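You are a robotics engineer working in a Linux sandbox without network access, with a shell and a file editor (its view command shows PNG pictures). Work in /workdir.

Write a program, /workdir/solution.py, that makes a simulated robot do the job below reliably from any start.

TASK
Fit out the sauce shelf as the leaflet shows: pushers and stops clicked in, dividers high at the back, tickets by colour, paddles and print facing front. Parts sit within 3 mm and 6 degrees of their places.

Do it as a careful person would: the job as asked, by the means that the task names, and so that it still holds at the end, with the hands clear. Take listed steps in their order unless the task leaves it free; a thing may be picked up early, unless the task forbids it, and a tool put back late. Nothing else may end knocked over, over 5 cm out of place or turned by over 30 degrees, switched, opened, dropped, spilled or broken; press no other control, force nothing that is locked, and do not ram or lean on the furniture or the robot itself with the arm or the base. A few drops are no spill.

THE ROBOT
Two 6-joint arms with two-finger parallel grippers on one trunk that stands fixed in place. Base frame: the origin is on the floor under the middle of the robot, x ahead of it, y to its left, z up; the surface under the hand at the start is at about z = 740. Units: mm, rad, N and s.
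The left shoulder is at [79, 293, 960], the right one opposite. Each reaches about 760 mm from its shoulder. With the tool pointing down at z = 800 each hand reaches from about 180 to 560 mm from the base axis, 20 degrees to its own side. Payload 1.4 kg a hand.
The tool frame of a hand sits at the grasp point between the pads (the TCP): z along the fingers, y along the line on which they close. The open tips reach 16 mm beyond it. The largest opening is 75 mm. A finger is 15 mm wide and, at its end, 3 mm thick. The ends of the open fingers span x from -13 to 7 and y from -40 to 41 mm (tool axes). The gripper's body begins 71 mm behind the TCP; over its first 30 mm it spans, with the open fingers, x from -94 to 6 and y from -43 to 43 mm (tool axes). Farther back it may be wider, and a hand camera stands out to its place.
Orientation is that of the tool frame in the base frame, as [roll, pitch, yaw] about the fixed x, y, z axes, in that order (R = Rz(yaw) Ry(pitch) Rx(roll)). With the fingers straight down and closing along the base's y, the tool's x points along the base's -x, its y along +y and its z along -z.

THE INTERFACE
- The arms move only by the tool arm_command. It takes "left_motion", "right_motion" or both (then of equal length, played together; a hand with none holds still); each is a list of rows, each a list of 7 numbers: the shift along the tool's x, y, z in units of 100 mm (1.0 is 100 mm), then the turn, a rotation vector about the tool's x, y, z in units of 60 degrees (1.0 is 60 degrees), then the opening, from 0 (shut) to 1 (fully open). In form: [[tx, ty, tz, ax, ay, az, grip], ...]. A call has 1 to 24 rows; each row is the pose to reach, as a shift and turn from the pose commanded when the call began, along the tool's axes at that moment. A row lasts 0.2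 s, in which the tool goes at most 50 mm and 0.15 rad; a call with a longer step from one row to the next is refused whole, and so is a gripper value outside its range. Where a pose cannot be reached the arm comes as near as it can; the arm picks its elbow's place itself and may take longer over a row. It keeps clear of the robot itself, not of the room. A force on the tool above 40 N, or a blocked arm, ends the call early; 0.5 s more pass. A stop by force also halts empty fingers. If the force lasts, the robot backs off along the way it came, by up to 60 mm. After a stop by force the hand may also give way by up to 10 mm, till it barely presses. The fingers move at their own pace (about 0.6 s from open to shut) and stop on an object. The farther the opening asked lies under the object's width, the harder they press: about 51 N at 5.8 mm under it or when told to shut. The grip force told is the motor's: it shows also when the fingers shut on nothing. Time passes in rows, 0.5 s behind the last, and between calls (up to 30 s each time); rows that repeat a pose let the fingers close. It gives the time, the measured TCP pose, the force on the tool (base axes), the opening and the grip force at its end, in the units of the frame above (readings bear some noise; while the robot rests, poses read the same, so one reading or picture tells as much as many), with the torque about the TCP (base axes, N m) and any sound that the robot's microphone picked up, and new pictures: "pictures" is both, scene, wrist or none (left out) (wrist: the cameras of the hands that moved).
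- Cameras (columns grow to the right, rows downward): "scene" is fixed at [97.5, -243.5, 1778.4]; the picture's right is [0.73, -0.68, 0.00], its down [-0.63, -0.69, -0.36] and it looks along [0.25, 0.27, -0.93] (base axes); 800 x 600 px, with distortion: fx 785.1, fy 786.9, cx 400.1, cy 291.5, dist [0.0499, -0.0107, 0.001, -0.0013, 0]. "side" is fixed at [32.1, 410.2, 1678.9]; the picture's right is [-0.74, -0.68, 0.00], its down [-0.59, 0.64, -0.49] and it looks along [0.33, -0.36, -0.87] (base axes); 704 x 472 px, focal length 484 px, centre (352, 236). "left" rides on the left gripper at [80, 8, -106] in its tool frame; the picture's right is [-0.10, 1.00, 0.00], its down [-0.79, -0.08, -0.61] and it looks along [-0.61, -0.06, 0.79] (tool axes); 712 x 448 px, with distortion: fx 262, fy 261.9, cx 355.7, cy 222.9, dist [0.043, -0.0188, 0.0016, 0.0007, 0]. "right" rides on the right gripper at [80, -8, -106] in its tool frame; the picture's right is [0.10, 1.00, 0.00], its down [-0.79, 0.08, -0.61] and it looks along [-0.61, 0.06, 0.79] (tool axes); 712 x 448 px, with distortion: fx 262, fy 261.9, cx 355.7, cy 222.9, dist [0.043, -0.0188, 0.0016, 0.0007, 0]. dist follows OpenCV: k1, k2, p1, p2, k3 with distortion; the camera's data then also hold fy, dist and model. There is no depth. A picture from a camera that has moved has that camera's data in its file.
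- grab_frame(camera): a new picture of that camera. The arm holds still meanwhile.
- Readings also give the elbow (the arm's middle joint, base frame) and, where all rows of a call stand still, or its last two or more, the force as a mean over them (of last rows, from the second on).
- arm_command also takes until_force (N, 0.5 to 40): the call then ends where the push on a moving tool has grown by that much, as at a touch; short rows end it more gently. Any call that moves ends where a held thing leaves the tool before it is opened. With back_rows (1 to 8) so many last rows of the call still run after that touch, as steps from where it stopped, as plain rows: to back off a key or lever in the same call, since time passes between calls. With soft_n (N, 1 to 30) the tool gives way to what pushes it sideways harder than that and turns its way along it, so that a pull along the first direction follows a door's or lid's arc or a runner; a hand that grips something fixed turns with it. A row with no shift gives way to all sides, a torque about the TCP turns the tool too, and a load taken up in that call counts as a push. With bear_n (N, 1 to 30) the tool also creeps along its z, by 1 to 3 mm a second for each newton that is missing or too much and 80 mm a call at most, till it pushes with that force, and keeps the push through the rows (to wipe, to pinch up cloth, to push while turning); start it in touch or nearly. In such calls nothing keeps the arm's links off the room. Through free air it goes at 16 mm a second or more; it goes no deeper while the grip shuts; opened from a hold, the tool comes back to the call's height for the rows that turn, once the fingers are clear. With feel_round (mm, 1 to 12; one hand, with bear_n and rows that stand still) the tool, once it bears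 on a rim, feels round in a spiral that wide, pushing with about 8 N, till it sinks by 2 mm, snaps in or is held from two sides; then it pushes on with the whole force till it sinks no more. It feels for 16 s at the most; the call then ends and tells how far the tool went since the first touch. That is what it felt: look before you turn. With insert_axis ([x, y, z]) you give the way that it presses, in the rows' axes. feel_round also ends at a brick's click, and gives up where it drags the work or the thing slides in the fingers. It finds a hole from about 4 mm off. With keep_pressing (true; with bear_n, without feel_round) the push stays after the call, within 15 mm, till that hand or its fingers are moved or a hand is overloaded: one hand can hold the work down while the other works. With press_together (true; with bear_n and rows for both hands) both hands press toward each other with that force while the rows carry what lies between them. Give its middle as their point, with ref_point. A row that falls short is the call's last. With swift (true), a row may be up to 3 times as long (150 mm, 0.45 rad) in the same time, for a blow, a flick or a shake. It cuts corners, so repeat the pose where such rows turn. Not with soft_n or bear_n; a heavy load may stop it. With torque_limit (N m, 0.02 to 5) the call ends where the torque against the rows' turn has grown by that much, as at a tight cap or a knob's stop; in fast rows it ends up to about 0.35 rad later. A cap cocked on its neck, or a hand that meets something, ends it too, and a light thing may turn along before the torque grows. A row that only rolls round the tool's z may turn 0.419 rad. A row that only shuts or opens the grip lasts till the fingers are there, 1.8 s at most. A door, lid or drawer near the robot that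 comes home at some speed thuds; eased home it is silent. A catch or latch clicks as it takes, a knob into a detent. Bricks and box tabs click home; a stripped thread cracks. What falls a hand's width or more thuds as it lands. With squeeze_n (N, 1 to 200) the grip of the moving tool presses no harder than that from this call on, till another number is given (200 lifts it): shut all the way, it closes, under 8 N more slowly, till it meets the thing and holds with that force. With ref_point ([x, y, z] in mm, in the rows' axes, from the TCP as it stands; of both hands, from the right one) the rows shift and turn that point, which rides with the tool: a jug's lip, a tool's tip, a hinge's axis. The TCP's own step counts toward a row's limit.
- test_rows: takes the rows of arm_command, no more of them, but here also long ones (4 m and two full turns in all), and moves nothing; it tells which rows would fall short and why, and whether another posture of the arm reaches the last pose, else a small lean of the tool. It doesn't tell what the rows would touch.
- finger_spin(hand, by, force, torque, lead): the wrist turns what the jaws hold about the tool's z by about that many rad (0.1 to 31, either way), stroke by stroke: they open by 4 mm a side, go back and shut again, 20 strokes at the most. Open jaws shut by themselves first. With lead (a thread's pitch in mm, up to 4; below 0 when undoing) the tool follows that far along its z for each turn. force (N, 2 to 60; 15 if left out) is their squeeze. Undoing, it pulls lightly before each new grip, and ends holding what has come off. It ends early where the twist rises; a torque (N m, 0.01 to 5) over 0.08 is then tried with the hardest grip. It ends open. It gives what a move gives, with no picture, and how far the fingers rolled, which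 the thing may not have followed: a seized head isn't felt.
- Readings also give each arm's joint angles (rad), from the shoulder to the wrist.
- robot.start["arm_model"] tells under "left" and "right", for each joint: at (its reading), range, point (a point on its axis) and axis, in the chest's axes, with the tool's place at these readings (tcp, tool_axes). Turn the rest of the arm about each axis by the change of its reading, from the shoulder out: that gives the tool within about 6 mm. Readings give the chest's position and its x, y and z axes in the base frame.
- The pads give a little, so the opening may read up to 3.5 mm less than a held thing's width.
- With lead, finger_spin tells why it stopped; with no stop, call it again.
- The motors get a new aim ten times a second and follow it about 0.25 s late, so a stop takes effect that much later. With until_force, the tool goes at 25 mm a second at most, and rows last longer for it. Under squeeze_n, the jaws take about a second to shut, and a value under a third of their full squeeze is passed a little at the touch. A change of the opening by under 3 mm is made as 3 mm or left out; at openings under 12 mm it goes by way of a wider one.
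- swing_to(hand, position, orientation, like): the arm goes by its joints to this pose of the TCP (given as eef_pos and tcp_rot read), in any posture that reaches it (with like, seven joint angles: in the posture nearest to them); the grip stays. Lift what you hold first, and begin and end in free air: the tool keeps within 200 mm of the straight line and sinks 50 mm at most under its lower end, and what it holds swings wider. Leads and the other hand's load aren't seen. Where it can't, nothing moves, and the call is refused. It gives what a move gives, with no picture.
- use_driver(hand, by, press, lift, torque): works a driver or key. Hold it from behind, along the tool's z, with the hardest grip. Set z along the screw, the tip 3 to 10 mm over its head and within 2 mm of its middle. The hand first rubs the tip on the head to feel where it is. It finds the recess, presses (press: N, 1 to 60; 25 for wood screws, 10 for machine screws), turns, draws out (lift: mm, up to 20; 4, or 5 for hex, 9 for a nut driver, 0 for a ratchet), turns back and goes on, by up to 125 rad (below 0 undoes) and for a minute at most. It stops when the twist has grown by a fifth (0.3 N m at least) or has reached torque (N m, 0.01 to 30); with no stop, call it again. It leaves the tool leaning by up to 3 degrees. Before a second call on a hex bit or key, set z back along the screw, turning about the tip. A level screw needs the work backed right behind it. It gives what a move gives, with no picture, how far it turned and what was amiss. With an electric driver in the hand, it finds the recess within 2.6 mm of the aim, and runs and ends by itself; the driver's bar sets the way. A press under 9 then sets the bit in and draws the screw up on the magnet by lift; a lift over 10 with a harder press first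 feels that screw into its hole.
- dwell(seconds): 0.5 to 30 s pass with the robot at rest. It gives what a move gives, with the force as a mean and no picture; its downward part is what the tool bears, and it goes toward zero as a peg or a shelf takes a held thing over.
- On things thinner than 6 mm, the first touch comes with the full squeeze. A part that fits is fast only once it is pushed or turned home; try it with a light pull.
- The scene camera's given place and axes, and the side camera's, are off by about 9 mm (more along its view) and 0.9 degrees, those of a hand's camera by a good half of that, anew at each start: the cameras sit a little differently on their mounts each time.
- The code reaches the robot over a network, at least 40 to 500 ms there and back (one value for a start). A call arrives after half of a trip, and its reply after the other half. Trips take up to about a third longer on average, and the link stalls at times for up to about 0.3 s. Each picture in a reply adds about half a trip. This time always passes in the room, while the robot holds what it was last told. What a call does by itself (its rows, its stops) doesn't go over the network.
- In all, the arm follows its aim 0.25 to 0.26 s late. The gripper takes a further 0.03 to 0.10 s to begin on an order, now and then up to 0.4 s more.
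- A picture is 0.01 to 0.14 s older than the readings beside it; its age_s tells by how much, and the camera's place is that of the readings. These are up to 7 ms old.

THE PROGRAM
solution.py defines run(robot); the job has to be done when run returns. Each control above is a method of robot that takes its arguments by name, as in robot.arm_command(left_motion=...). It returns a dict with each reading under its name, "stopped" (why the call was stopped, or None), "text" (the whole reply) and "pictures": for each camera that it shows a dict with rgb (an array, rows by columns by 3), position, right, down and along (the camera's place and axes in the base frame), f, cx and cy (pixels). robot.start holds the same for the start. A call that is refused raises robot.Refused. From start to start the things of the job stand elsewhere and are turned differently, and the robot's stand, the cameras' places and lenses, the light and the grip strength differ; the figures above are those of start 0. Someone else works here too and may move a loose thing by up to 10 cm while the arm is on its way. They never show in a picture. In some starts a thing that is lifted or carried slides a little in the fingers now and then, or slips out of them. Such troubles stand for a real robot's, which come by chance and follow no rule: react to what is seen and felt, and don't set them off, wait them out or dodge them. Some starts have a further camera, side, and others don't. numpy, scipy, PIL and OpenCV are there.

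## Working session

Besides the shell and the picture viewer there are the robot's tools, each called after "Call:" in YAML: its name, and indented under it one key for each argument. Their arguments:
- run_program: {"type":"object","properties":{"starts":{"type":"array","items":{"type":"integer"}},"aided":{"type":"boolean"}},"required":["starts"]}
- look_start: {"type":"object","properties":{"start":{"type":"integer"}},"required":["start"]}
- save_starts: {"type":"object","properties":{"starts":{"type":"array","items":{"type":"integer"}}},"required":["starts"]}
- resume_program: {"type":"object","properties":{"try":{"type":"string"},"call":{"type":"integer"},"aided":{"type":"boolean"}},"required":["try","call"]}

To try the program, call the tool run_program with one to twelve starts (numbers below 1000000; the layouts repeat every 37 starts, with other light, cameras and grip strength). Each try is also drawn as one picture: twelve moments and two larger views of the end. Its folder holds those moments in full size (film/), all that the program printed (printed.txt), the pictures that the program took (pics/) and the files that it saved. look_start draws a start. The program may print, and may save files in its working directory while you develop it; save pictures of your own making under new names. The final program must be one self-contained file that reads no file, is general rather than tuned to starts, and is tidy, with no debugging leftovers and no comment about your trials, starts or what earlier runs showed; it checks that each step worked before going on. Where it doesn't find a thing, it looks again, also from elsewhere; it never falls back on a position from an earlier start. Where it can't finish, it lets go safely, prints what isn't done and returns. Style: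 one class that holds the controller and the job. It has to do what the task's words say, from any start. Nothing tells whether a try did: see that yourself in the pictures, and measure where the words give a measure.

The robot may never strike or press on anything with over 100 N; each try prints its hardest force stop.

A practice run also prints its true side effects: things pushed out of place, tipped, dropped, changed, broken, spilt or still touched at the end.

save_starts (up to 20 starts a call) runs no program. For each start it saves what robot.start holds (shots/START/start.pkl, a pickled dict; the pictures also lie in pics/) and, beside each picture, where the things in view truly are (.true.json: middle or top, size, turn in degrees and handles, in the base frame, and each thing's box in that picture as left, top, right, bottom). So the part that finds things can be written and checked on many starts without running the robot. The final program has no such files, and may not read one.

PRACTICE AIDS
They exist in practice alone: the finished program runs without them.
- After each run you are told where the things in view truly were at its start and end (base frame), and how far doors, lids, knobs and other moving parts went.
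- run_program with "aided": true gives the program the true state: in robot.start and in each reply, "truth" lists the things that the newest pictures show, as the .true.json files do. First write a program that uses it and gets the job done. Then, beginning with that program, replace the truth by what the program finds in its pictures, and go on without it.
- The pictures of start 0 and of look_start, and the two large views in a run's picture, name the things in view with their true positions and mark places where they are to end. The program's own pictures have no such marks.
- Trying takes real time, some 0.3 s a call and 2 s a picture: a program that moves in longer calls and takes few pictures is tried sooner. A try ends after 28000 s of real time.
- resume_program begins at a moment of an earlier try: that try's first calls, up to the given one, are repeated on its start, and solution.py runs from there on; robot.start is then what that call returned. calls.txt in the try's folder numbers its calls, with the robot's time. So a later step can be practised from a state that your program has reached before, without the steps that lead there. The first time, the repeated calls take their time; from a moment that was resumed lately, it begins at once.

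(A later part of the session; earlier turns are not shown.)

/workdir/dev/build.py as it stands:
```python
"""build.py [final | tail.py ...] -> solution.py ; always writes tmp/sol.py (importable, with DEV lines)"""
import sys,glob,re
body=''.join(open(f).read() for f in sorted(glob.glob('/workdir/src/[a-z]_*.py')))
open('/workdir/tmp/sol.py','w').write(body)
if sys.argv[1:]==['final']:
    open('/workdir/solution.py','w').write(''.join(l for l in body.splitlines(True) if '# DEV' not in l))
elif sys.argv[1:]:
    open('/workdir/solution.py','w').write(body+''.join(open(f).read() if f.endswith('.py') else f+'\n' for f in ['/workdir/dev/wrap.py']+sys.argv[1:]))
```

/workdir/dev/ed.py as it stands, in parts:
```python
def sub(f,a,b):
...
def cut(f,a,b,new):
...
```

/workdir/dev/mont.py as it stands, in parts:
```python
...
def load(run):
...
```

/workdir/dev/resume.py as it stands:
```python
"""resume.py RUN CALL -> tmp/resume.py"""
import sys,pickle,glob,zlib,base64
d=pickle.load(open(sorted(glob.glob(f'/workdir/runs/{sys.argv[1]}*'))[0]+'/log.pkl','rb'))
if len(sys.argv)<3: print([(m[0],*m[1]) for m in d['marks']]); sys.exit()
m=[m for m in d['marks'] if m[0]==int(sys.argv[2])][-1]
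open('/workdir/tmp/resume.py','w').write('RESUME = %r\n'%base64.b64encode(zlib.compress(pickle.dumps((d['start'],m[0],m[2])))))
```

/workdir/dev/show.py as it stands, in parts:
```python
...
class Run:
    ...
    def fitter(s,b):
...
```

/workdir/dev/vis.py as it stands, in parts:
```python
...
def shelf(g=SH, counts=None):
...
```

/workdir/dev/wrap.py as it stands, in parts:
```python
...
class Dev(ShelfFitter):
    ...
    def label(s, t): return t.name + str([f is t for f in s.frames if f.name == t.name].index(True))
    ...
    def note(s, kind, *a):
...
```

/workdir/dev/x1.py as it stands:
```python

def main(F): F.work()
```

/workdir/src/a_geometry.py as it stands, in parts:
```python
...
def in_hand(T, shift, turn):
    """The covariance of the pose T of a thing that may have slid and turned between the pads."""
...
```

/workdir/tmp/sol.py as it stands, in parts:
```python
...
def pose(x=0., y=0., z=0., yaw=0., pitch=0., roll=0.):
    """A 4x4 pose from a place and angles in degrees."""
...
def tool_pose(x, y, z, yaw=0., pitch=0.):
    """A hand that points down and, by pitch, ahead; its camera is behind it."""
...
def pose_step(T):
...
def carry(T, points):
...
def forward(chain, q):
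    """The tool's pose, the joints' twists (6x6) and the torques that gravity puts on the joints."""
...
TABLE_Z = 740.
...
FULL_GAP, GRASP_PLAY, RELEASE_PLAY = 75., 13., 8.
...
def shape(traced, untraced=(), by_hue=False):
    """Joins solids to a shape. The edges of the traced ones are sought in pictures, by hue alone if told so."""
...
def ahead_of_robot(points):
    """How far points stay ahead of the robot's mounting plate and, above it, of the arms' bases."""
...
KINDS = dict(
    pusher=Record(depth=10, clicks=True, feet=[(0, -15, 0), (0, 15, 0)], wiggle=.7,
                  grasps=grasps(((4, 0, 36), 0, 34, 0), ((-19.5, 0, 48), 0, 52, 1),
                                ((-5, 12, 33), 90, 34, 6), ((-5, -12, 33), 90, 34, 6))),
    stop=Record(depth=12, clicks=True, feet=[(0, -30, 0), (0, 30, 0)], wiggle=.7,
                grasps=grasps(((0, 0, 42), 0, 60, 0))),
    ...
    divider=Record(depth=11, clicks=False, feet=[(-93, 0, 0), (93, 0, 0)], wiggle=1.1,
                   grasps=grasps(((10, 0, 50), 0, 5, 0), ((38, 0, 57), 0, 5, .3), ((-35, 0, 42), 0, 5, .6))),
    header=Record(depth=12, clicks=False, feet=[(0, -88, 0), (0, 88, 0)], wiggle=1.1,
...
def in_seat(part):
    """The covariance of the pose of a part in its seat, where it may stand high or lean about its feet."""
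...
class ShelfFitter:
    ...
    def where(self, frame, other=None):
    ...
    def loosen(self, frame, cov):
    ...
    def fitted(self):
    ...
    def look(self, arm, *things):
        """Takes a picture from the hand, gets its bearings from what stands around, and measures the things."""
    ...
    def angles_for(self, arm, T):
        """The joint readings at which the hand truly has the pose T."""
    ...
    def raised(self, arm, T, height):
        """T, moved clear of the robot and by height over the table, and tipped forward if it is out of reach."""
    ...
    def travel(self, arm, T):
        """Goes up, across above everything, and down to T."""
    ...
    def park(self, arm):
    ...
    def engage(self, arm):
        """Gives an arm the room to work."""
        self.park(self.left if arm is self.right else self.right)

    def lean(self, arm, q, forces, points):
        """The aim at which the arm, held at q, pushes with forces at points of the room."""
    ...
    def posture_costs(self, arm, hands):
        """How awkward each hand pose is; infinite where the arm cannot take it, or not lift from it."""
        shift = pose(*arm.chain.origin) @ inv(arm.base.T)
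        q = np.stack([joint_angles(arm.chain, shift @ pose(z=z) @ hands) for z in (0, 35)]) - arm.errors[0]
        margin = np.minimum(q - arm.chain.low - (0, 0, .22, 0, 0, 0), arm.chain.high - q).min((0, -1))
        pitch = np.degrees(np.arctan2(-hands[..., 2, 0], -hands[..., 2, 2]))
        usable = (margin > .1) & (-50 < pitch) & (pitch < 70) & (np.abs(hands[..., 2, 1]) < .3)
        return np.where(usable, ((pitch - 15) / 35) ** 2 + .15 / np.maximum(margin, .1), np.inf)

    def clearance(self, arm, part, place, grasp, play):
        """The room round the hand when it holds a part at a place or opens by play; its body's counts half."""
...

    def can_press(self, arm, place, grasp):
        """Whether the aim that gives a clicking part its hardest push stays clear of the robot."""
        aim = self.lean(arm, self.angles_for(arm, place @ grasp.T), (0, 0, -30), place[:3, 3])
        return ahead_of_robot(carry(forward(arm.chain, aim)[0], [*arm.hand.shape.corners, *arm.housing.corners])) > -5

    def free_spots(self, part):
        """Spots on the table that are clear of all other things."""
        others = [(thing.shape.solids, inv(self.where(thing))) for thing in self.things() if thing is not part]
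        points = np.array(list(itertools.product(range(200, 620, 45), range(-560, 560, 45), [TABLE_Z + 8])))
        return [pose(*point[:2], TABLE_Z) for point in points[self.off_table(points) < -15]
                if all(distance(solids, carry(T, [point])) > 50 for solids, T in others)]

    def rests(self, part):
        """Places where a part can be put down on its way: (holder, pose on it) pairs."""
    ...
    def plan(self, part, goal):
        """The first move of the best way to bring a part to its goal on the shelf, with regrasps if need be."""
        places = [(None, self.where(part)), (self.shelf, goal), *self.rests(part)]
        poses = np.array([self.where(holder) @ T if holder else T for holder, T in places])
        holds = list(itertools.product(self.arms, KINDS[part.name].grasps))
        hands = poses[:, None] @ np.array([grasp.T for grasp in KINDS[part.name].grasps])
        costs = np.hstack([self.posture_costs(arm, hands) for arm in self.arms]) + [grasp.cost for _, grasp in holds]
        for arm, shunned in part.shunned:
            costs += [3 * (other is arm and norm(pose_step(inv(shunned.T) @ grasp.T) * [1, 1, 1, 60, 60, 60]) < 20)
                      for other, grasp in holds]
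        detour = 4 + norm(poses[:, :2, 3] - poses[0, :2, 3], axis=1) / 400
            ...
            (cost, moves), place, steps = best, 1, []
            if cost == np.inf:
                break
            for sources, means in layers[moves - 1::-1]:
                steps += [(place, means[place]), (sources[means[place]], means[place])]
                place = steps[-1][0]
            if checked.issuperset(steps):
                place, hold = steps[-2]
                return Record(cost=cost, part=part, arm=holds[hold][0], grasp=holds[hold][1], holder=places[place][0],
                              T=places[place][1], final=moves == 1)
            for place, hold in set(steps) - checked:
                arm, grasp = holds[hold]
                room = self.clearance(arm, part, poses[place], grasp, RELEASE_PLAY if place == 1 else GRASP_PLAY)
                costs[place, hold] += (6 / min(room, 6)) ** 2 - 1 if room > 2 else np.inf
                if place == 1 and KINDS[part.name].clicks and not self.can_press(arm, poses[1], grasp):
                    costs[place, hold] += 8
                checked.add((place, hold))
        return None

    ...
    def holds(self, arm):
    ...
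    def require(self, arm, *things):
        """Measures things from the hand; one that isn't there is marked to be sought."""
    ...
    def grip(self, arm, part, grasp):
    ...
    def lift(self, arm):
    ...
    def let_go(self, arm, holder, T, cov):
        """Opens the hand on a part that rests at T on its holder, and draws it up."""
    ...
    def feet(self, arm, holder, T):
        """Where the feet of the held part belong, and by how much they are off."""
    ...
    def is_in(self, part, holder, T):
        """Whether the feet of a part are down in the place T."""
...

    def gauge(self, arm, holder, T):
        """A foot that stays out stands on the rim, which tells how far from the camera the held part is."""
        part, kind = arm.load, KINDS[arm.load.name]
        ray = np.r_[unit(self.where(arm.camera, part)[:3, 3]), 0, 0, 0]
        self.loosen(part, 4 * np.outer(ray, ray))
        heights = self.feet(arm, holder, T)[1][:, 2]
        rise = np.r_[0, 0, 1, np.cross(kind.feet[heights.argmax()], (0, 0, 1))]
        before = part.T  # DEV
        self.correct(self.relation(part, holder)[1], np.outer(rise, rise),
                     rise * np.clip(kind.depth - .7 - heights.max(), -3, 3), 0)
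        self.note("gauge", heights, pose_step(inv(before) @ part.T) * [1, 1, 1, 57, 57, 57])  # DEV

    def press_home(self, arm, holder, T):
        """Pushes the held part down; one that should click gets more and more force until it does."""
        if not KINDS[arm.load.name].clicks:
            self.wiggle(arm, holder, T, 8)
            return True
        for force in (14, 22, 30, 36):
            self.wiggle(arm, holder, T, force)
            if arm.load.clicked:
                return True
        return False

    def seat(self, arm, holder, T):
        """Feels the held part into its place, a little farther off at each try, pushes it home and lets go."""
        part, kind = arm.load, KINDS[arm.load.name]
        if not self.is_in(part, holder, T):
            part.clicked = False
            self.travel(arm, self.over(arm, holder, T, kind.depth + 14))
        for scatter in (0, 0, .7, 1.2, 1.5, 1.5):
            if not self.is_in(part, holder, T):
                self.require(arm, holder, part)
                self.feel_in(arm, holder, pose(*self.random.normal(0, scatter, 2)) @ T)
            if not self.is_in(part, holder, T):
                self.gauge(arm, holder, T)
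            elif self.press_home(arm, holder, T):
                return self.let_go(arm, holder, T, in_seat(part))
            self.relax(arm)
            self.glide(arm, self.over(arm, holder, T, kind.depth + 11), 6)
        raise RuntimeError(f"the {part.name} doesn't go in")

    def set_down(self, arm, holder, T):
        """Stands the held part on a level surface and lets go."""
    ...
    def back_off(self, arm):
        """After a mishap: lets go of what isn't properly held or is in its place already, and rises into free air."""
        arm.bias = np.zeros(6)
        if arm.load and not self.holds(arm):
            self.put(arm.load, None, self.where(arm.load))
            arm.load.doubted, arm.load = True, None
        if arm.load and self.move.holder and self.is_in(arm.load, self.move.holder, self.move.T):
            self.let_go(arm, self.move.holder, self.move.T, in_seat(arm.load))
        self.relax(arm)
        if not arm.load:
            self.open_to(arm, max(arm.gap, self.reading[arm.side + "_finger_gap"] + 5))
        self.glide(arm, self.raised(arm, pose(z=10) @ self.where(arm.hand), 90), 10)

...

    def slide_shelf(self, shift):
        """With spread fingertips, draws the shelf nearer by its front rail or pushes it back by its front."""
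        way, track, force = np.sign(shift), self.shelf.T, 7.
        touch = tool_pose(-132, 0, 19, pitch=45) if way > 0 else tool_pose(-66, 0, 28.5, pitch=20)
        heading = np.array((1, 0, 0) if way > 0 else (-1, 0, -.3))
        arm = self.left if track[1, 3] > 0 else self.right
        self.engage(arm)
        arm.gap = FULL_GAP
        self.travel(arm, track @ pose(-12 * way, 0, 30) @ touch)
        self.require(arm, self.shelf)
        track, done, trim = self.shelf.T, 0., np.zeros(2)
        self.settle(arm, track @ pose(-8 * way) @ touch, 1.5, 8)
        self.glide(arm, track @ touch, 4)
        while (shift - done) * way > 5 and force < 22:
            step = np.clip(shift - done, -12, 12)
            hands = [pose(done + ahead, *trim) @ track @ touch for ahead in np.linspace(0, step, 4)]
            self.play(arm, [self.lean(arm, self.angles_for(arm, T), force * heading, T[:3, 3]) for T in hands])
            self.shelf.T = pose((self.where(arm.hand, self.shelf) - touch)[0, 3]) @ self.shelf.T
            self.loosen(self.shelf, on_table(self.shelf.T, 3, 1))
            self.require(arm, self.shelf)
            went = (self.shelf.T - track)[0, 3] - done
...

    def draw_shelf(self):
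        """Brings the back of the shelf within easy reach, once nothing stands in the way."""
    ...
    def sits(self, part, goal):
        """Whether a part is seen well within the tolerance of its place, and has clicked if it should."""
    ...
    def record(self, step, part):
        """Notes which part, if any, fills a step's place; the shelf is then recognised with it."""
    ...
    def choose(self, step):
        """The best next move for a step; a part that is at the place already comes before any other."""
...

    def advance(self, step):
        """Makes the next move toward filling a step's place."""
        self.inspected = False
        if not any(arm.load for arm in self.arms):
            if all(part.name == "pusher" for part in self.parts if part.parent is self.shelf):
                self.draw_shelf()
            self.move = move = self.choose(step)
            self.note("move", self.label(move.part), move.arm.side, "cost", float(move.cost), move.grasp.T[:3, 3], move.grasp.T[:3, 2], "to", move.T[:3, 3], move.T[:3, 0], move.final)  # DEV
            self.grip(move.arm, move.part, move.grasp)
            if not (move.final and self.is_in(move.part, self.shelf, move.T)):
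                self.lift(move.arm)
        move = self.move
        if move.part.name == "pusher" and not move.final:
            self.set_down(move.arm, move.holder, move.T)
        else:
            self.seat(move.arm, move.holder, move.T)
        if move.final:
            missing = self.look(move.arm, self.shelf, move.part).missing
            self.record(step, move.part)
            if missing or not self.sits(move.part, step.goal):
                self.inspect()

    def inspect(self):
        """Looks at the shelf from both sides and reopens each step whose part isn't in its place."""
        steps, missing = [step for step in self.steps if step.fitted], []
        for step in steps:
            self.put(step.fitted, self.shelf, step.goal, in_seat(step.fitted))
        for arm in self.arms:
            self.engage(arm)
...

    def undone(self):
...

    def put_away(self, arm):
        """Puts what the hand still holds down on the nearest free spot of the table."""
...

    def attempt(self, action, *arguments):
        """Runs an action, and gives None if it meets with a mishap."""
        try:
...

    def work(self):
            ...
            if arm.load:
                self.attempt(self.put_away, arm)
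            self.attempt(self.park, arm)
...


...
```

```bash
cd /workdir && export OMP_NUM_THREADS=1; cat > tmp/u5.py <<'E'
import sys; sys.path.insert(0,'dev')
from show import *
R=Run('030_start11'); F=R.fitter(R.marks[-1][2]); step=F.undone()[0]; part=[p for p in step.parts if p not in F.fitted()][0]
print(F.where(part)[:3,3], F.shelf.T[:3,3], F.left.base.T[:3,3], F.left.errors[0])
G=KINDS['divider'].grasps
for arm in F.arms:
  for g in G:
    P=[F.where(part),F.shelf.T@step.goal]
    c=[float(F.posture_costs(arm,(p@g.T)[None])[0]) for p in P]
    if min(c)<99 and arm.side=='left': print(arm.side,g.T[:3,3].round(),g.T[:3,2],g.T[0,0].round(),np.round(c,1),[round(F.clearance(arm,part,p,g,pl),1) for p,pl in zip(P,(13,8))])
E
python tmp/u5.py | head -50
```

```text
[559.36 236.12 741.01] [ 457.26 -112.01  740.16] [ 63.62 298.09 957.35] [ 0.    0.01 -0.01 -0.02  0.1   0.04]
left [ 7.  0. 53.] [ 0.13  0.   -0.99] -1.0 [inf 0.9] [np.float64(0.7), np.float64(5.2)]
left [ 6.  0. 52.] [ 0.26  0.   -0.97] -1.0 [0.3 0.3] [np.float64(0.1), np.float64(6.5)]
left [ 6.  0. 52.] [ 0.38  0.   -0.92] -1.0 [0.3 0.2] [np.float64(-1.0), np.float64(6.8)]
left [ 6.  0. 51.] [ 0.5   0.   -0.87] -1.0 [0.3 0.3] [np.float64(-1.0), np.float64(7.2)]
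left [ 6.  0. 51.] [ 0.61  0.   -0.79] -1.0 [0.5 0.6] [np.float64(-1.0), np.float64(7.5)]
left [ 6.  0. 50.] [ 0.71  0.   -0.71] -1.0 [0.9 0.9] [np.float64(-1.0), np.float64(7.8)]
left [ 6.  0. 49.] [ 0.79  0.   -0.61] -1.0 [1.3 1.3] [np.float64(-1.0), np.float64(7.0)]
left [ 6.  0. 49.] [ 0.87  0.   -0.5 ] -0.0 [1.8 1.8] [0.0, 0.0]
left [ 6.  0. 48.] [ 0.92  0.   -0.38] -0.0 [2.5 2.4] [0.0, 0.0]
left [34.  0. 59.] [ 0.26  0.   -0.97] -1.0 [inf 0.7] [np.float64(3.4), np.float64(5.2)]
left [34.  0. 59.] [ 0.38  0.   -0.92] -1.0 [0.4 0.3] [np.float64(1.2), np.float64(5.2)]
left [34.  0. 58.] [ 0.5   0.   -0.87] -1.0 [0.4 0.4] [np.float64(-1.0), np.float64(5.2)]
left [34.  0. 58.] [ 0.61  0.   -0.79] -1.0 [0.6 0.6] [np.float64(-1.0), np.float64(5.3)]
left [34.  0. 57.] [ 0.71  0.   -0.71] -1.0 [0.9 0.9] [np.float64(-1.0), np.float64(5.3)]
left [34.  0. 56.] [ 0.79  0.   -0.61] -1.0 [1.3 1.3] [0.0, 0.0]
left [34.  0. 56.] [ 0.87  0.   -0.5 ] -0.0 [1.8 1.8] [0.0, 0.0]
left [34.  0. 55.] [ 0.92  0.   -0.38] -0.0 [2.5 2.4] [0.0, 0.0]
left [-38.   0.  45.] [ 0.  0. -1.] -1.0 [0.8 0.7] [np.float64(-1.0), np.float64(16.8)]
left [-38.   0.  45.] [ 0.13  0.   -0.99] -1.0 [0.3 0.3] [np.float64(-1.0), np.float64(18.8)]
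left [-39.   0.  44.] [ 0.26  0.   -0.97] -1.0 [0.2 0.2] [np.float64(-1.0), np.float64(17.3)]
left [-39.   0.  44.] [ 0.38  0.   -0.92] -1.0 [0.2 0.2] [np.float64(-1.0), np.float64(15.8)]
left [-39.   0.  43.] [ 0.5   0.   -0.87] -1.0 [0.3 0.3] [np.float64(-1.0), np.float64(14.1)]
left [-39.   0.  43.] [ 0.61  0.   -0.79] -1.0 [0.6 0.6] [np.float64(-1.0), np.float64(12.1)]
left [-39.   0.  42.] [ 0.71  0.   -0.71] -1.0 [0.9 0.9] [np.float64(-1.0), np.float64(9.9)]
left [-39.   0.  41.] [ 0.79  0.   -0.61] -1.0 [1.3 1.3] [np.float64(-1.0), np.float64(7.5)]
left [-39.   0.  41.] [ 0.87  0.   -0.5 ] -0.0 [1.9 1.8] [np.float64(-0.1), np.float64(3.2)]
left [-39.   0.  40.] [ 0.92  0.   -0.38] -0.0 [2.6 2.5] [np.float64(-8.7), np.float64(-3.8)]
```

```bash
cd /workdir && export OMP_NUM_THREADS=1; W=170 X="try \|settle\|OK  sh" dev/lg 030_start2 440 474 | head -20; grep -n "move stop\|move pusher" runs/030_start2/log.txt | sed 's/  */ /g' | cut -c1-150
```

```text
[441] above [ 0.13 -0.54 10.53 0.13 -1.01 10.32]
[442] wiggle 4 [ 0.2 0.14 6.34 0.2 -0.93 6.94] [0. 0. 0. 0.] [3.6, -0.4, -0.2] None
[443] wiggle 7 [-0.3 0.91 1.06 -0.3 1.11 1.18] [-0.02 -0.01 -0.02 0.09] [2.8, -1.3, 1.4] None
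[444] wiggle 8 [ 0.28 -1. -0.69 0.28 -1.52 0.16] [0. 0. 0. 0.] [2.7, -0.8, 6.8] None
[449] sits divider3 [ 0.15 -0.6 -1.54] [ 0.39 0.35 -0.01]
[449] MARK 10
[449] move ticket0 right cost 8.09 [-6.24 0. 33. ] [ 0.71 0. -0.71] to [-106. 88. 10.] [1. 0. 0.] True
[459] grasp ticket [ 1.09 -1.01 -0.92 -0.02 -0.08 -0.02]
[464] held ticket [ 0.64 0.22 -1.4 0.2 -0.07 0.04] 55.10
[472] above [ 1.67 -2.03 12.14 1.83 -2.03 12.06]
[473] stopped ['t: 765.1', "right hand out of reach, approached as far as the arm can: row 1 (row 1: the arm would meet the robot's body; short by 5.0 mm and 0.017 rad)",
[474] MISHAP the right arm stopped short (out of reach)
83:[65] move pusher0 left cost 5.33 [ 0.33 0. 38.12] [ 0.26 0. -0.97] to [48. 88. 14.] [1. 0. 0.] True
108:[87] move pusher0 left cost 8.93 [-23.71 0. 48.55] [ 0.61 0. -0.79] to [48. 88. 14.] [1. 0. 0.] True
143:[120] move pusher1 right cost 8.55 [-23.71 0. 48.55] [ 0.61 0. -0.79] to [48. 0. 14.] [1. 0. 0.] True
179:[155] move pusher2 right cost 11.79 [ 0.33 0. 38.12] [ 0.26 0. -0.97] to [ 335. -148.35 740. ] [0. 1. 0.] False
204:[183] move pusher2 right cost 7.17 [-23.42 0. 49.62] [ 0.38 0. -0.92] to [ 48. -88. 14.] [1. 0. 0.] True
236:[215] move stop0 left cost 15.25 [-4.24 0. 42. ] [ 0.71 0. -0.71] to [-79. 88. 10.] [1. 0. 0.] True
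262:[253] move stop0 left cost 4.32 [-3.67 0. 44.12] [ 0.26 0. -0.97] to [-79. 88. 10.] [1. 0. 0.] True
280:[268] move stop1 right cost 5.27 [-3.92 0. 43.62] [ 0.38 0. -0.92] to [-79. 0. 10.] [1. 0. 0.] True
309:[299] move stop2 right cost 5.28 [-3.92 0. 43.62] [ 0.38 0. -0.92] to [-79. -88. 10.] [1. 0. 0.] True
```

```bash
cd /workdir && export OMP_NUM_THREADS=1; python dev/resume.py 030_start2 449; cat > tmp/t1.py <<'E'

def rows_to(F, arm, Ts):
    A = forward(arm.chain, arm.aim)[0]
    return np.array([[*S[:3, 3] / 100, *pose_step(S)[3:] / np.radians(60), .7] for S in (inv(A) @ T for T in Ts)]).tolist()
def main(F):
    arm = F.right; L = forward(F.left.chain, F.left.aim)[0]
    print(L[:3, 3])
    for T in (pose(0, -30) @ L, tool_pose(300, 0, 783, 0, 45), tool_pose(400, -100, 783, 0, 20)):
        t = time.time(); r = F.robot.test_rows(right_motion=rows_to(F, arm, [pose(z=150) @ T, T])); print(time.time() - t, {k: v for k, v in r.items() if k != 'pictures'})
    F.park(F.left)
    for y, z, yaw, pitch in [(198, 783, 0, p) for p in (15, 30, 45, 60)] + [(-100, 783, 0, p) for p in (0, 15, 30, 45, 60)] + [(-100, 740, 0, p) for p in (0, 15, 30, 45)] + [(-100, 830, 0, p) for p in (0, 15, 30, 45)] + [(-250, 830, 0, p) for p in (15, 45)]+ [(0, 900, 0, p) for p in (15, 45)]:
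        lo, hi = 150, 406
        while hi - lo > 2:
            x = (lo + hi) / 2; T = tool_pose(x, y, z, yaw, pitch)
            r = F.robot.test_rows(right_motion=rows_to(F, arm, [tool_pose(400, y, z + 60, yaw, pitch), T]))
            if 'body' in r['text']: lo = x
            else: hi = x
        T = tool_pose(hi, y, z, yaw, pitch)
        print(y, z, pitch, hi, round(ahead_of_robot(carry(T, arm.housing.corners)), 1), carry(T, [80, -8, -106]).round())
E
python dev/build.py tmp/resume.py tmp/t1.py
```

```text
(no output)
```

Call:
resume_program:
  try: "030_start2"
  call: 449

```text
start 2: the program ran to its end; ended at 777 s after 152 calls; force stops 0; side effects: none; picture: runs/032_start2/film.png
truly, at the start (base frame, mm): lane divider middle [450.0, 331.0, 775.0], turned -90.0 degrees; lane divider middle [450.0, 373.0, 775.0], turned -90.0 degrees; lane divider middle [450.0, 415.0, 775.0], turned -90.0 degrees; lane divider middle [450.0, 457.0, 775.0], turned -90.0 degrees; marinara ticket middle [515.0, -233.0, 758.0], turned -90.0 degrees; pesto ticket middle [575.0, -233.0, 758.0], turned -90.0 degrees; alfredo ticket middle [455.0, -233.0, 758.0], turned -90.0 degrees; header sign middle [450.0, 503.0, 800.0], turned 0.0 degrees; pusher middle [288.0, -72.0, 769.0], turned -71.0 degrees; front stop middle [455.0, -137.0, 766.0], turned -90.0 degrees; pusher middle [298.0, -174.0, 769.0], turned -70.0 degrees; front stop middle [515.0, -137.0, 766.0], turned -90.0 degrees; pusher middle [379.0, -219.0, 769.0], turned -63.0 degrees; front stop middle [575.0, -137.0, 766.0], turned -90.0 degrees; sauce shelf middle [460.0, 110.0, 752.0], turned -90.0 degrees; punch carrier middle [495.0, -635.0, 751.0], turned -90.0 degrees
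truly, at the end (base frame, mm): lane divider middle [443.0, -22.0, 785.0], turned -90.0 degrees; lane divider middle [443.0, 65.0, 785.0], turned -90.0 degrees; lane divider middle [443.0, 153.0, 785.0], turned -90.0 degrees; lane divider middle [443.0, 241.0, 785.0], turned -90.0 degrees; marinara ticket middle [515.0, -233.0, 758.0], turned -90.0 degrees; pesto ticket middle [575.0, -233.0, 758.0], turned -90.0 degrees; alfredo ticket middle [455.0, -233.0, 758.0], turned -90.0 degrees; header sign middle [450.0, 503.0, 800.0], turned 0.0 degrees; pusher middle [488.0, 197.0, 783.0], turned -90.0 degrees; front stop middle [364.0, 197.0, 776.0], turned -89.0 degrees; pusher middle [489.0, 21.0, 783.0], turned -90.0 degrees; front stop middle [364.0, 109.0, 776.0], turned -90.0 degrees; pusher middle [489.0, 109.0, 783.0], turned -91.0 degrees; front stop middle [365.0, 21.0, 776.0], turned -90.0 degrees; sealed dip cup middle [335.0, 648.0, 760.0], turned -90.0 degrees; frozen spinach stromboli middle [475.0, 648.0, 756.0], turned -93.0 degrees
[483.15 241.83 855.83]
0.28652405738830566 {'stopped': None, 'text': 'right hand would fall short: row 1, 2 (row 1: joint 4 at its end (1 is at the shoulder); short by 254.0 mm and 0.192 rad; no clear posture reaches the last pose from here)', 'right hand would fall short': 'row 1, 2 (row 1: joint 4 at its end (1 is at the shoulder); short by 254.0 mm and 0.192 rad; no clear posture reaches the last pose from here)'}
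0.18490052223205566 {'stopped': None, 'text': "right hand would fall short: row 2 (row 2: the arm would meet the robot's body; short by 64.0 mm and 0.0 rad; no clear posture reaches the last pose from here; it does with the tool turned by [0.0, 0.524, 0.0] rad about the base axes)", 'right hand would fall short': "row 2 (row 2: the arm would meet the robot's body; short by 64.0 mm and 0.0 rad; no clear posture reaches the last pose from here; it does with the tool turned by [0.0, 0.524, 0.0] rad about the base axes)"}
0.1490461826324463 {'stopped': None, 'text': 'every row is in reach', 'every row is in reach': ''}
198 783 15 152.0 -130.5 [ 47. 190. 865.]
198 783 30 152.0 -162.2 [ 30. 190. 835.]
198 783 45 152.0 -173.1 [ 20. 190. 801.]
198 783 60 306.0 -18.7 [174. 190. 767.]
-100 783 0 166.0 -77.7 [  86. -108.  889.]
-100 783 15 184.0 -98.5 [  79. -108.  865.]
-100 783 30 312.0 -2.2 [ 190. -108.  835.]
-100 783 45 322.0 -3.1 [ 190. -108.  801.]
-100 783 60 304.0 -20.7 [ 172. -108.  767.]
-100 740 0 258.0 -4.4 [ 178. -108.  846.]
-100 740 15 292.0 -0.8 [ 187. -108.  822.]
-100 740 30 312.0 -2.2 [ 190. -108.  792.]
-100 740 45 290.0 -35.1 [ 158. -108.  758.]
-100 830 0 166.0 -76.4 [  86. -108.  936.]
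-100 830 15 174.0 -98.8 [  69. -108.  912.]
-100 830 30 182.0 -112.2 [  60. -108.  882.]
-100 830 45 320.0 -5.1 [ 188. -108.  848.]
-250 830 15 234.0 -38.8 [ 129. -258.  912.]
-250 830 45 322.0 -3.1 [ 190. -258.  848.]
0 900 15 152.0 -120.8 [ 47.  -8. 982.]
0 900 45 152.0 -153.1 [ 20.  -8. 918.]
calls 601 robot t 733.5 real 30 in calls 30
```

```bash
cd /workdir && export OMP_NUM_THREADS=1; cat > tmp/e.py <<'E'
import sys; sys.path.insert(0,'dev')
from ed import *
sub('f','''        margin = np.minimum(q - arm.chain.low - (0, 0, .22, 0, 0, 0), arm.chain.high - q).min((0, -1))
''','''        margin = np.minimum(q - arm.chain.low, arm.chain.high - q).min((0, -1))
        stretch = (.42 / np.maximum(q[..., 2].min(0), .1)) ** 4
''')
sub('f','''+ .15 / np.maximum(margin, .1), np.inf)''','''+ .15 / np.maximum(margin, .1) + stretch, np.inf)''')
cut('f','    def can_press','    def free_spots','''    def cramp(self, arm, place, grasp, force):
        """How much nearer to the robot than is wise the hand is aimed when it pushes a part down at a place."""
        aim = forward(arm.chain, self.lean(arm, self.angles_for(arm, place @ grasp.T), (0, 0, -force), place[:3, 3]))[0]
        return max(0, 8 - ahead_of_robot(carry(aim, [*arm.hand.shape.corners, *arm.housing.corners])))

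''')
sub('f','''                costs[place, hold] += (6 / min(room, 6)) ** 2 - 1 if room > 2 else np.inf
                if place == 1 and KINDS[part.name].clicks and not self.can_press(arm, poses[1], grasp):
                    costs[place, hold] += 8
''','''                costs[place, hold] += (6 / min(room, 6)) ** 2 - 1 if room > .5 else np.inf
                costs[place, hold] += self.cramp(arm, poses[place], grasp, 8)
                if place == 1 and KINDS[part.name].clicks:
                    costs[place, hold] += self.cramp(arm, poses[place], grasp, 30) / 3
''')
sub('f','''        places = [(None, self.where(part)), (self.shelf, goal), *self.rests(part)]''','''        places = [(part.parent, part.T), (self.shelf, goal), *self.rests(part)]''')
sub('f','''                return Record(cost=cost, part=part, arm=holds[hold][0], grasp=holds[hold][1], holder=places[place][0],
                              T=places[place][1], final=moves == 1)''','''                return Record(cost=cost, part=part, arm=holds[hold][0], grasp=holds[hold][1], tries=0,
                              source=places[0], target=places[place])''')
sub('b','''((38, 0, 57), 0, 5, .3), ((-35, 0, 42), 0, 5, .6))),''','''((38, 0, 57), 0, 5, .3), ((-35, 0, 42), 0, 5, .6),
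                                 ((15, 0, 56), 0, 5, 1))),''')
sub('e','''        self.park(self.left if arm is self.right else self.right)
''','''        self.park(self.other(arm))

    def other(self, arm):
        return self.left if arm is self.right else self.right
''')
sub('g','''    def gauge(self''','''    def watch(self, arm, holder):
        """Measures the held part with the other hand, from the side; its own camera hardly tells how far off it is."""
        watcher, (x, y, _) = self.other(arm), self.where(arm.hand)[:3, 3]
        yaw = arm.sense * np.degrees(np.arccos(np.clip((x - 300) / 260, 0, .7)))
        watcher.gap = FULL_GAP
        self.travel(watcher, self.raised(watcher, pose(x, y, yaw=yaw) @ tool_pose(-260, 0, TABLE_Z, pitch=30), 145))
        self.loosen(arm.load, in_hand(arm.load.T, 2, 2))
        before = self.feet(arm, holder, self.move.target[1])[1]  # DEV
        self.look(watcher, holder, arm.load)
        self.note("watch", before.ravel(), self.feet(arm, holder, self.move.target[1])[1].ravel())  # DEV
        self.park(watcher)

    def gauge(self''')
sub('g','''            if not self.is_in(part, holder, T):
                self.gauge(arm, holder, T)
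''','''            if not self.is_in(part, holder, T):
                self.watch(arm, holder)
            if not self.is_in(part, holder, T):
                self.gauge(arm, holder, T)
''')
sub('g','''        if arm.load and self.move.holder and self.is_in(arm.load, self.move.holder, self.move.T):
            self.let_go(arm, self.move.holder, self.move.T, in_seat(arm.load))''','''        if arm.load and self.is_in(arm.load, *self.move.target):
            self.let_go(arm, *self.move.target, in_seat(arm.load))''')
cut('h','    def advance','    def inspect','''    def advance(self, step):
        """Makes the next move toward filling a step's place; a part that won't go there is taken back."""
        self.inspected = False
        if not any(arm.load for arm in self.arms):
            if all(part.name == "pusher" for part in self.parts if part.parent is self.shelf):
                self.draw_shelf()
            self.move = move = self.choose(step)
            self.note("move", self.label(move.part), move.arm.side, "cost", float(move.cost), move.grasp.T[:3, 3], move.grasp.T[:3, 2], "to", move.target[1][:3, 3], move.target[1][:3, 0], move.target[1] is step.goal)  # DEV
            self.grip(move.arm, move.part, move.grasp)
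            if not (move.target[1] is step.goal and self.is_in(move.part, *move.target)):
                self.lift(move.arm)
        move = self.move
        move.tries += 1
        if move.tries % 3 == 0:
            move.source, move.target = move.target, move.source
            move.part.shunned.append((move.arm, move.grasp))
        if move.target[1] is step.goal:
            self.seat(move.arm, *move.target)
            missing = self.look(move.arm, self.shelf, move.part).missing
            self.record(step, move.part)
            if missing or not self.sits(move.part, step.goal):
                self.inspect()
        elif move.part.name == "pusher" or not move.target[0]:
            self.set_down(move.arm, *move.target)
        else:
            self.seat(move.arm, *move.target)

''')
cut('h','    def put_away','    def attempt','')
sub('h','''self.attempt(self.put_away, arm)''','''self.attempt(self.set_down, arm, *self.move.source)''')
cut('h','    def slide_shelf','        self.require(arm, self.shelf)\n        track','''    def slide_shelf(self, shift):
        """With the fingertips, draws the shelf nearer by its front rail or pushes it back by its front."""
        way, track, force = np.sign(shift), self.shelf.T, 7.
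        arm = self.left if track[1, 3] > 0 else self.right
        if way > 0:
            touch = pose(-123, 0, 26, pitch=-20) @ tool_pose(0, 0, 0, -90 * arm.sense)
            heading, arm.gap = np.array((1, 0, 0)), 0.
        else:
            touch = tool_pose(-66, 0, 28.5, pitch=20)
            heading, arm.gap = np.array((-1, 0, -.3)), FULL_GAP
        self.engage(arm)
        self.travel(arm, track @ pose(-12 * way, 0, 30) @ touch)
''')
E
python tmp/e.py; cat dev/ed.py; sed -n 1,58p src/a_geometry.py; python dev/resume.py 030_start118
```

```text
def sub(f,a,b):
    import glob
    p=glob.glob('/workdir/src/'+f+'*.py')[0]; s=open(p).read(); assert s.count(a)>=1,(f,a); open(p,'w').write(s.replace(a,b))
def cut(f,a,b,new):
    import glob
    p=glob.glob('/workdir/src/'+f+'*.py')[0]; s=open(p).read(); i=s.index(a); j=s.index(b,i) if b else len(s); open(p,'w').write(s[:i]+new+s[j:])
"""Fits out the sauce shelf in the leaflet's order: pushers, stops, dividers, tickets, header.

One Kalman filter holds the errors of both arms, the cameras' mounts and the pose of every thing.
Each picture refines it by fitting the things' outlines to the edges seen.  Lengths are in mm.
"""
import functools
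import itertools
from types import SimpleNamespace as Record

import cv2
import numpy as np
from numpy.linalg import inv, norm
from scipy.spatial import ConvexHull
from scipy.spatial.transform import Rotation


# ---------------------------------------------------------------- poses

def pose(x=0., y=0., z=0., yaw=0., pitch=0., roll=0.):
    """A 4x4 pose from a place and angles in degrees."""
    T = np.eye(4)
    T[:3, :3] = Rotation.from_euler("xyz", [roll, pitch, yaw], degrees=True).as_matrix()
    T[:3, 3] = x, y, z
    return T


def tool_pose(x, y, z, yaw=0., pitch=0.):
    """A hand that points down and, by pitch, ahead; its camera is behind it."""
    return pose(x, y, z, yaw, 180 - pitch)


def step_pose(step):
    """The pose that a small step (a shift and a rotation vector, made together) leads to."""
    turn = np.array(step[3:], float)
    T = np.eye(4)
    T[:3, :3] = cv2.Rodrigues(turn)[0]
    T[:3, 3] = cv2.Rodrigues(turn / 2)[0] @ step[:3]
    return T


def pose_step(T):
    turn = Rotation.from_matrix(T[:3, :3]).as_rotvec()
    return np.r_[T[:3, 3] @ cv2.Rodrigues(turn / 2)[0], turn]


def adjoint(T):
    """Turns a small step in the frame T into the same step in T's parent frame."""
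    A = np.zeros((6, 6))
    A[:3, :3] = A[3:, 3:] = T[:3, :3]
    A[:3, 3:] = np.cross(T[:3, 3], T[:3, :3].T).T
    return A


def carry(T, points):
    return np.asarray(points, float) @ T[:3, :3].T + T[:3, 3]


def unit(v):
[(0, 0), (112, 1), (148, 2), (174, 2), (208, 3), (241, 4), (279, 5), (309, 6), (342, 7), (377, 8), (411, 9), (443, 10), (476, 11), (507, 12), (538, 13), (573, 14), (581, 14), (591, 14), (599, 14), (609, 14), (617, 14), (627, 14), (635, 14), (645, 14), (653, 14), (663, 14), (671, 14), (681, 14), (689, 14), (699, 14), (707, 14), (717, 14), (725, 14), (735, 14), (743, 14)]
```

```bash
cd /workdir && export OMP_NUM_THREADS=1; cat > tmp/e.py <<'E'
import sys; sys.path.insert(0,'dev')
from ed import *
sub('g','''        if not KINDS[arm.load.name].clicks:''','''        if not (KINDS[arm.load.name].clicks and holder is self.shelf):''')
E
python tmp/e.py; python dev/resume.py 030_start107 388; python dev/build.py tmp/resume.py dev/x1.py
```

```text
(no output)
```

Call:
resume_program:
  try: "030_start107"
  call: 388

```text
start 107: the program ran to its end; ended at 2140 s after 989 calls; force stops 0; side effects: none; picture: runs/033_start107/film.png
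truly, at the start (base frame, mm): lane divider middle [500.0, 181.0, 775.0], turned -90.0 degrees; lane divider middle [500.0, 223.0, 775.0], turned -90.0 degrees; lane divider middle [500.0, 265.0, 775.0], turned -90.0 degrees; lane divider middle [500.0, 307.0, 775.0], turned -90.0 degrees; marinara ticket middle [565.0, -383.0, 758.0], turned -90.0 degrees; pesto ticket middle [625.0, -383.0, 758.0], turned -90.0 degrees; alfredo ticket middle [505.0, -383.0, 758.0], turned -90.0 degrees; header sign middle [500.0, 353.0, 800.0], turned 0.0 degrees; pusher middle [384.0, -263.0, 759.0], turned -112.0 degrees; front stop middle [505.0, -287.0, 766.0], turned -90.0 degrees; pusher middle [361.0, -338.0, 769.0], turned -91.0 degrees; front stop middle [565.0, -287.0, 766.0], turned -90.0 degrees; pusher middle [398.0, -423.0, 759.0], turned 119.0 degrees; front stop middle [625.0, -287.0, 766.0], turned -90.0 degrees; sealed dip cup middle [385.0, 498.0, 760.0], turned -90.0 degrees; frozen spinach stromboli middle [525.0, 498.0, 756.0], turned -93.0 degrees
truly, at the end (base frame, mm): lane divider middle [453.0, -169.0, 785.0], turned -90.0 degrees; lane divider middle [454.0, -81.0, 785.0], turned -90.0 degrees; lane divider middle [454.0, 7.0, 785.0], turned -90.0 degrees; lane divider middle [455.0, 94.0, 785.0], turned -90.0 degrees; marinara ticket middle [348.0, 51.0, 768.0], turned -90.0 degrees; pesto ticket middle [349.0, -36.0, 768.0], turned -90.0 degrees; alfredo ticket middle [505.0, -383.0, 758.0], turned -90.0 degrees; header sign middle [500.0, 353.0, 800.0], turned 0.0 degrees; pusher middle [500.0, -38.0, 783.0], turned -90.0 degrees; front stop middle [376.0, 51.0, 776.0], turned -90.0 degrees; pusher middle [500.0, 50.0, 783.0], turned -90.0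 degrees; front stop middle [375.0, -37.0, 776.0], turned -90.0 degrees; pusher middle [500.0, -126.0, 783.0], turned -90.0 degrees; front stop middle [375.0, -125.0, 776.0], turned -90.0 degrees; sealed dip cup middle [385.0, 498.0, 760.0], turned -90.0 degrees; brown pizza box left front ear middle [354.0, 648.0, 741.0], turned to 0.0 degrees (shut 90.0, open 0.0)
truly, parts that move: brown pizza box left front ear turns from 90 (shut) to 0 (open) degrees: 0 at the start, 0 to 0 on the way, 0 at the end
Mishap: the ticket doesn't go in
Mishap: the right arm stopped short (out of reach)
Mishap: the ticket doesn't go in
Mishap: the ticket doesn't go in
Mishap: the ticket doesn't go in
Mishap: the right arm stopped short (out of reach)
Mishap: the right arm stopped short (out of reach)
Mishap: the right arm stopped short (out of reach)
Mishap: the ticket doesn't go in
Mishap: the ticket doesn't go in
Not fitted: ticket, ticket, header
The shelf has not been pushed back to its place.
calls 1377 robot t 2140.1 real 1609 in calls 1581
```

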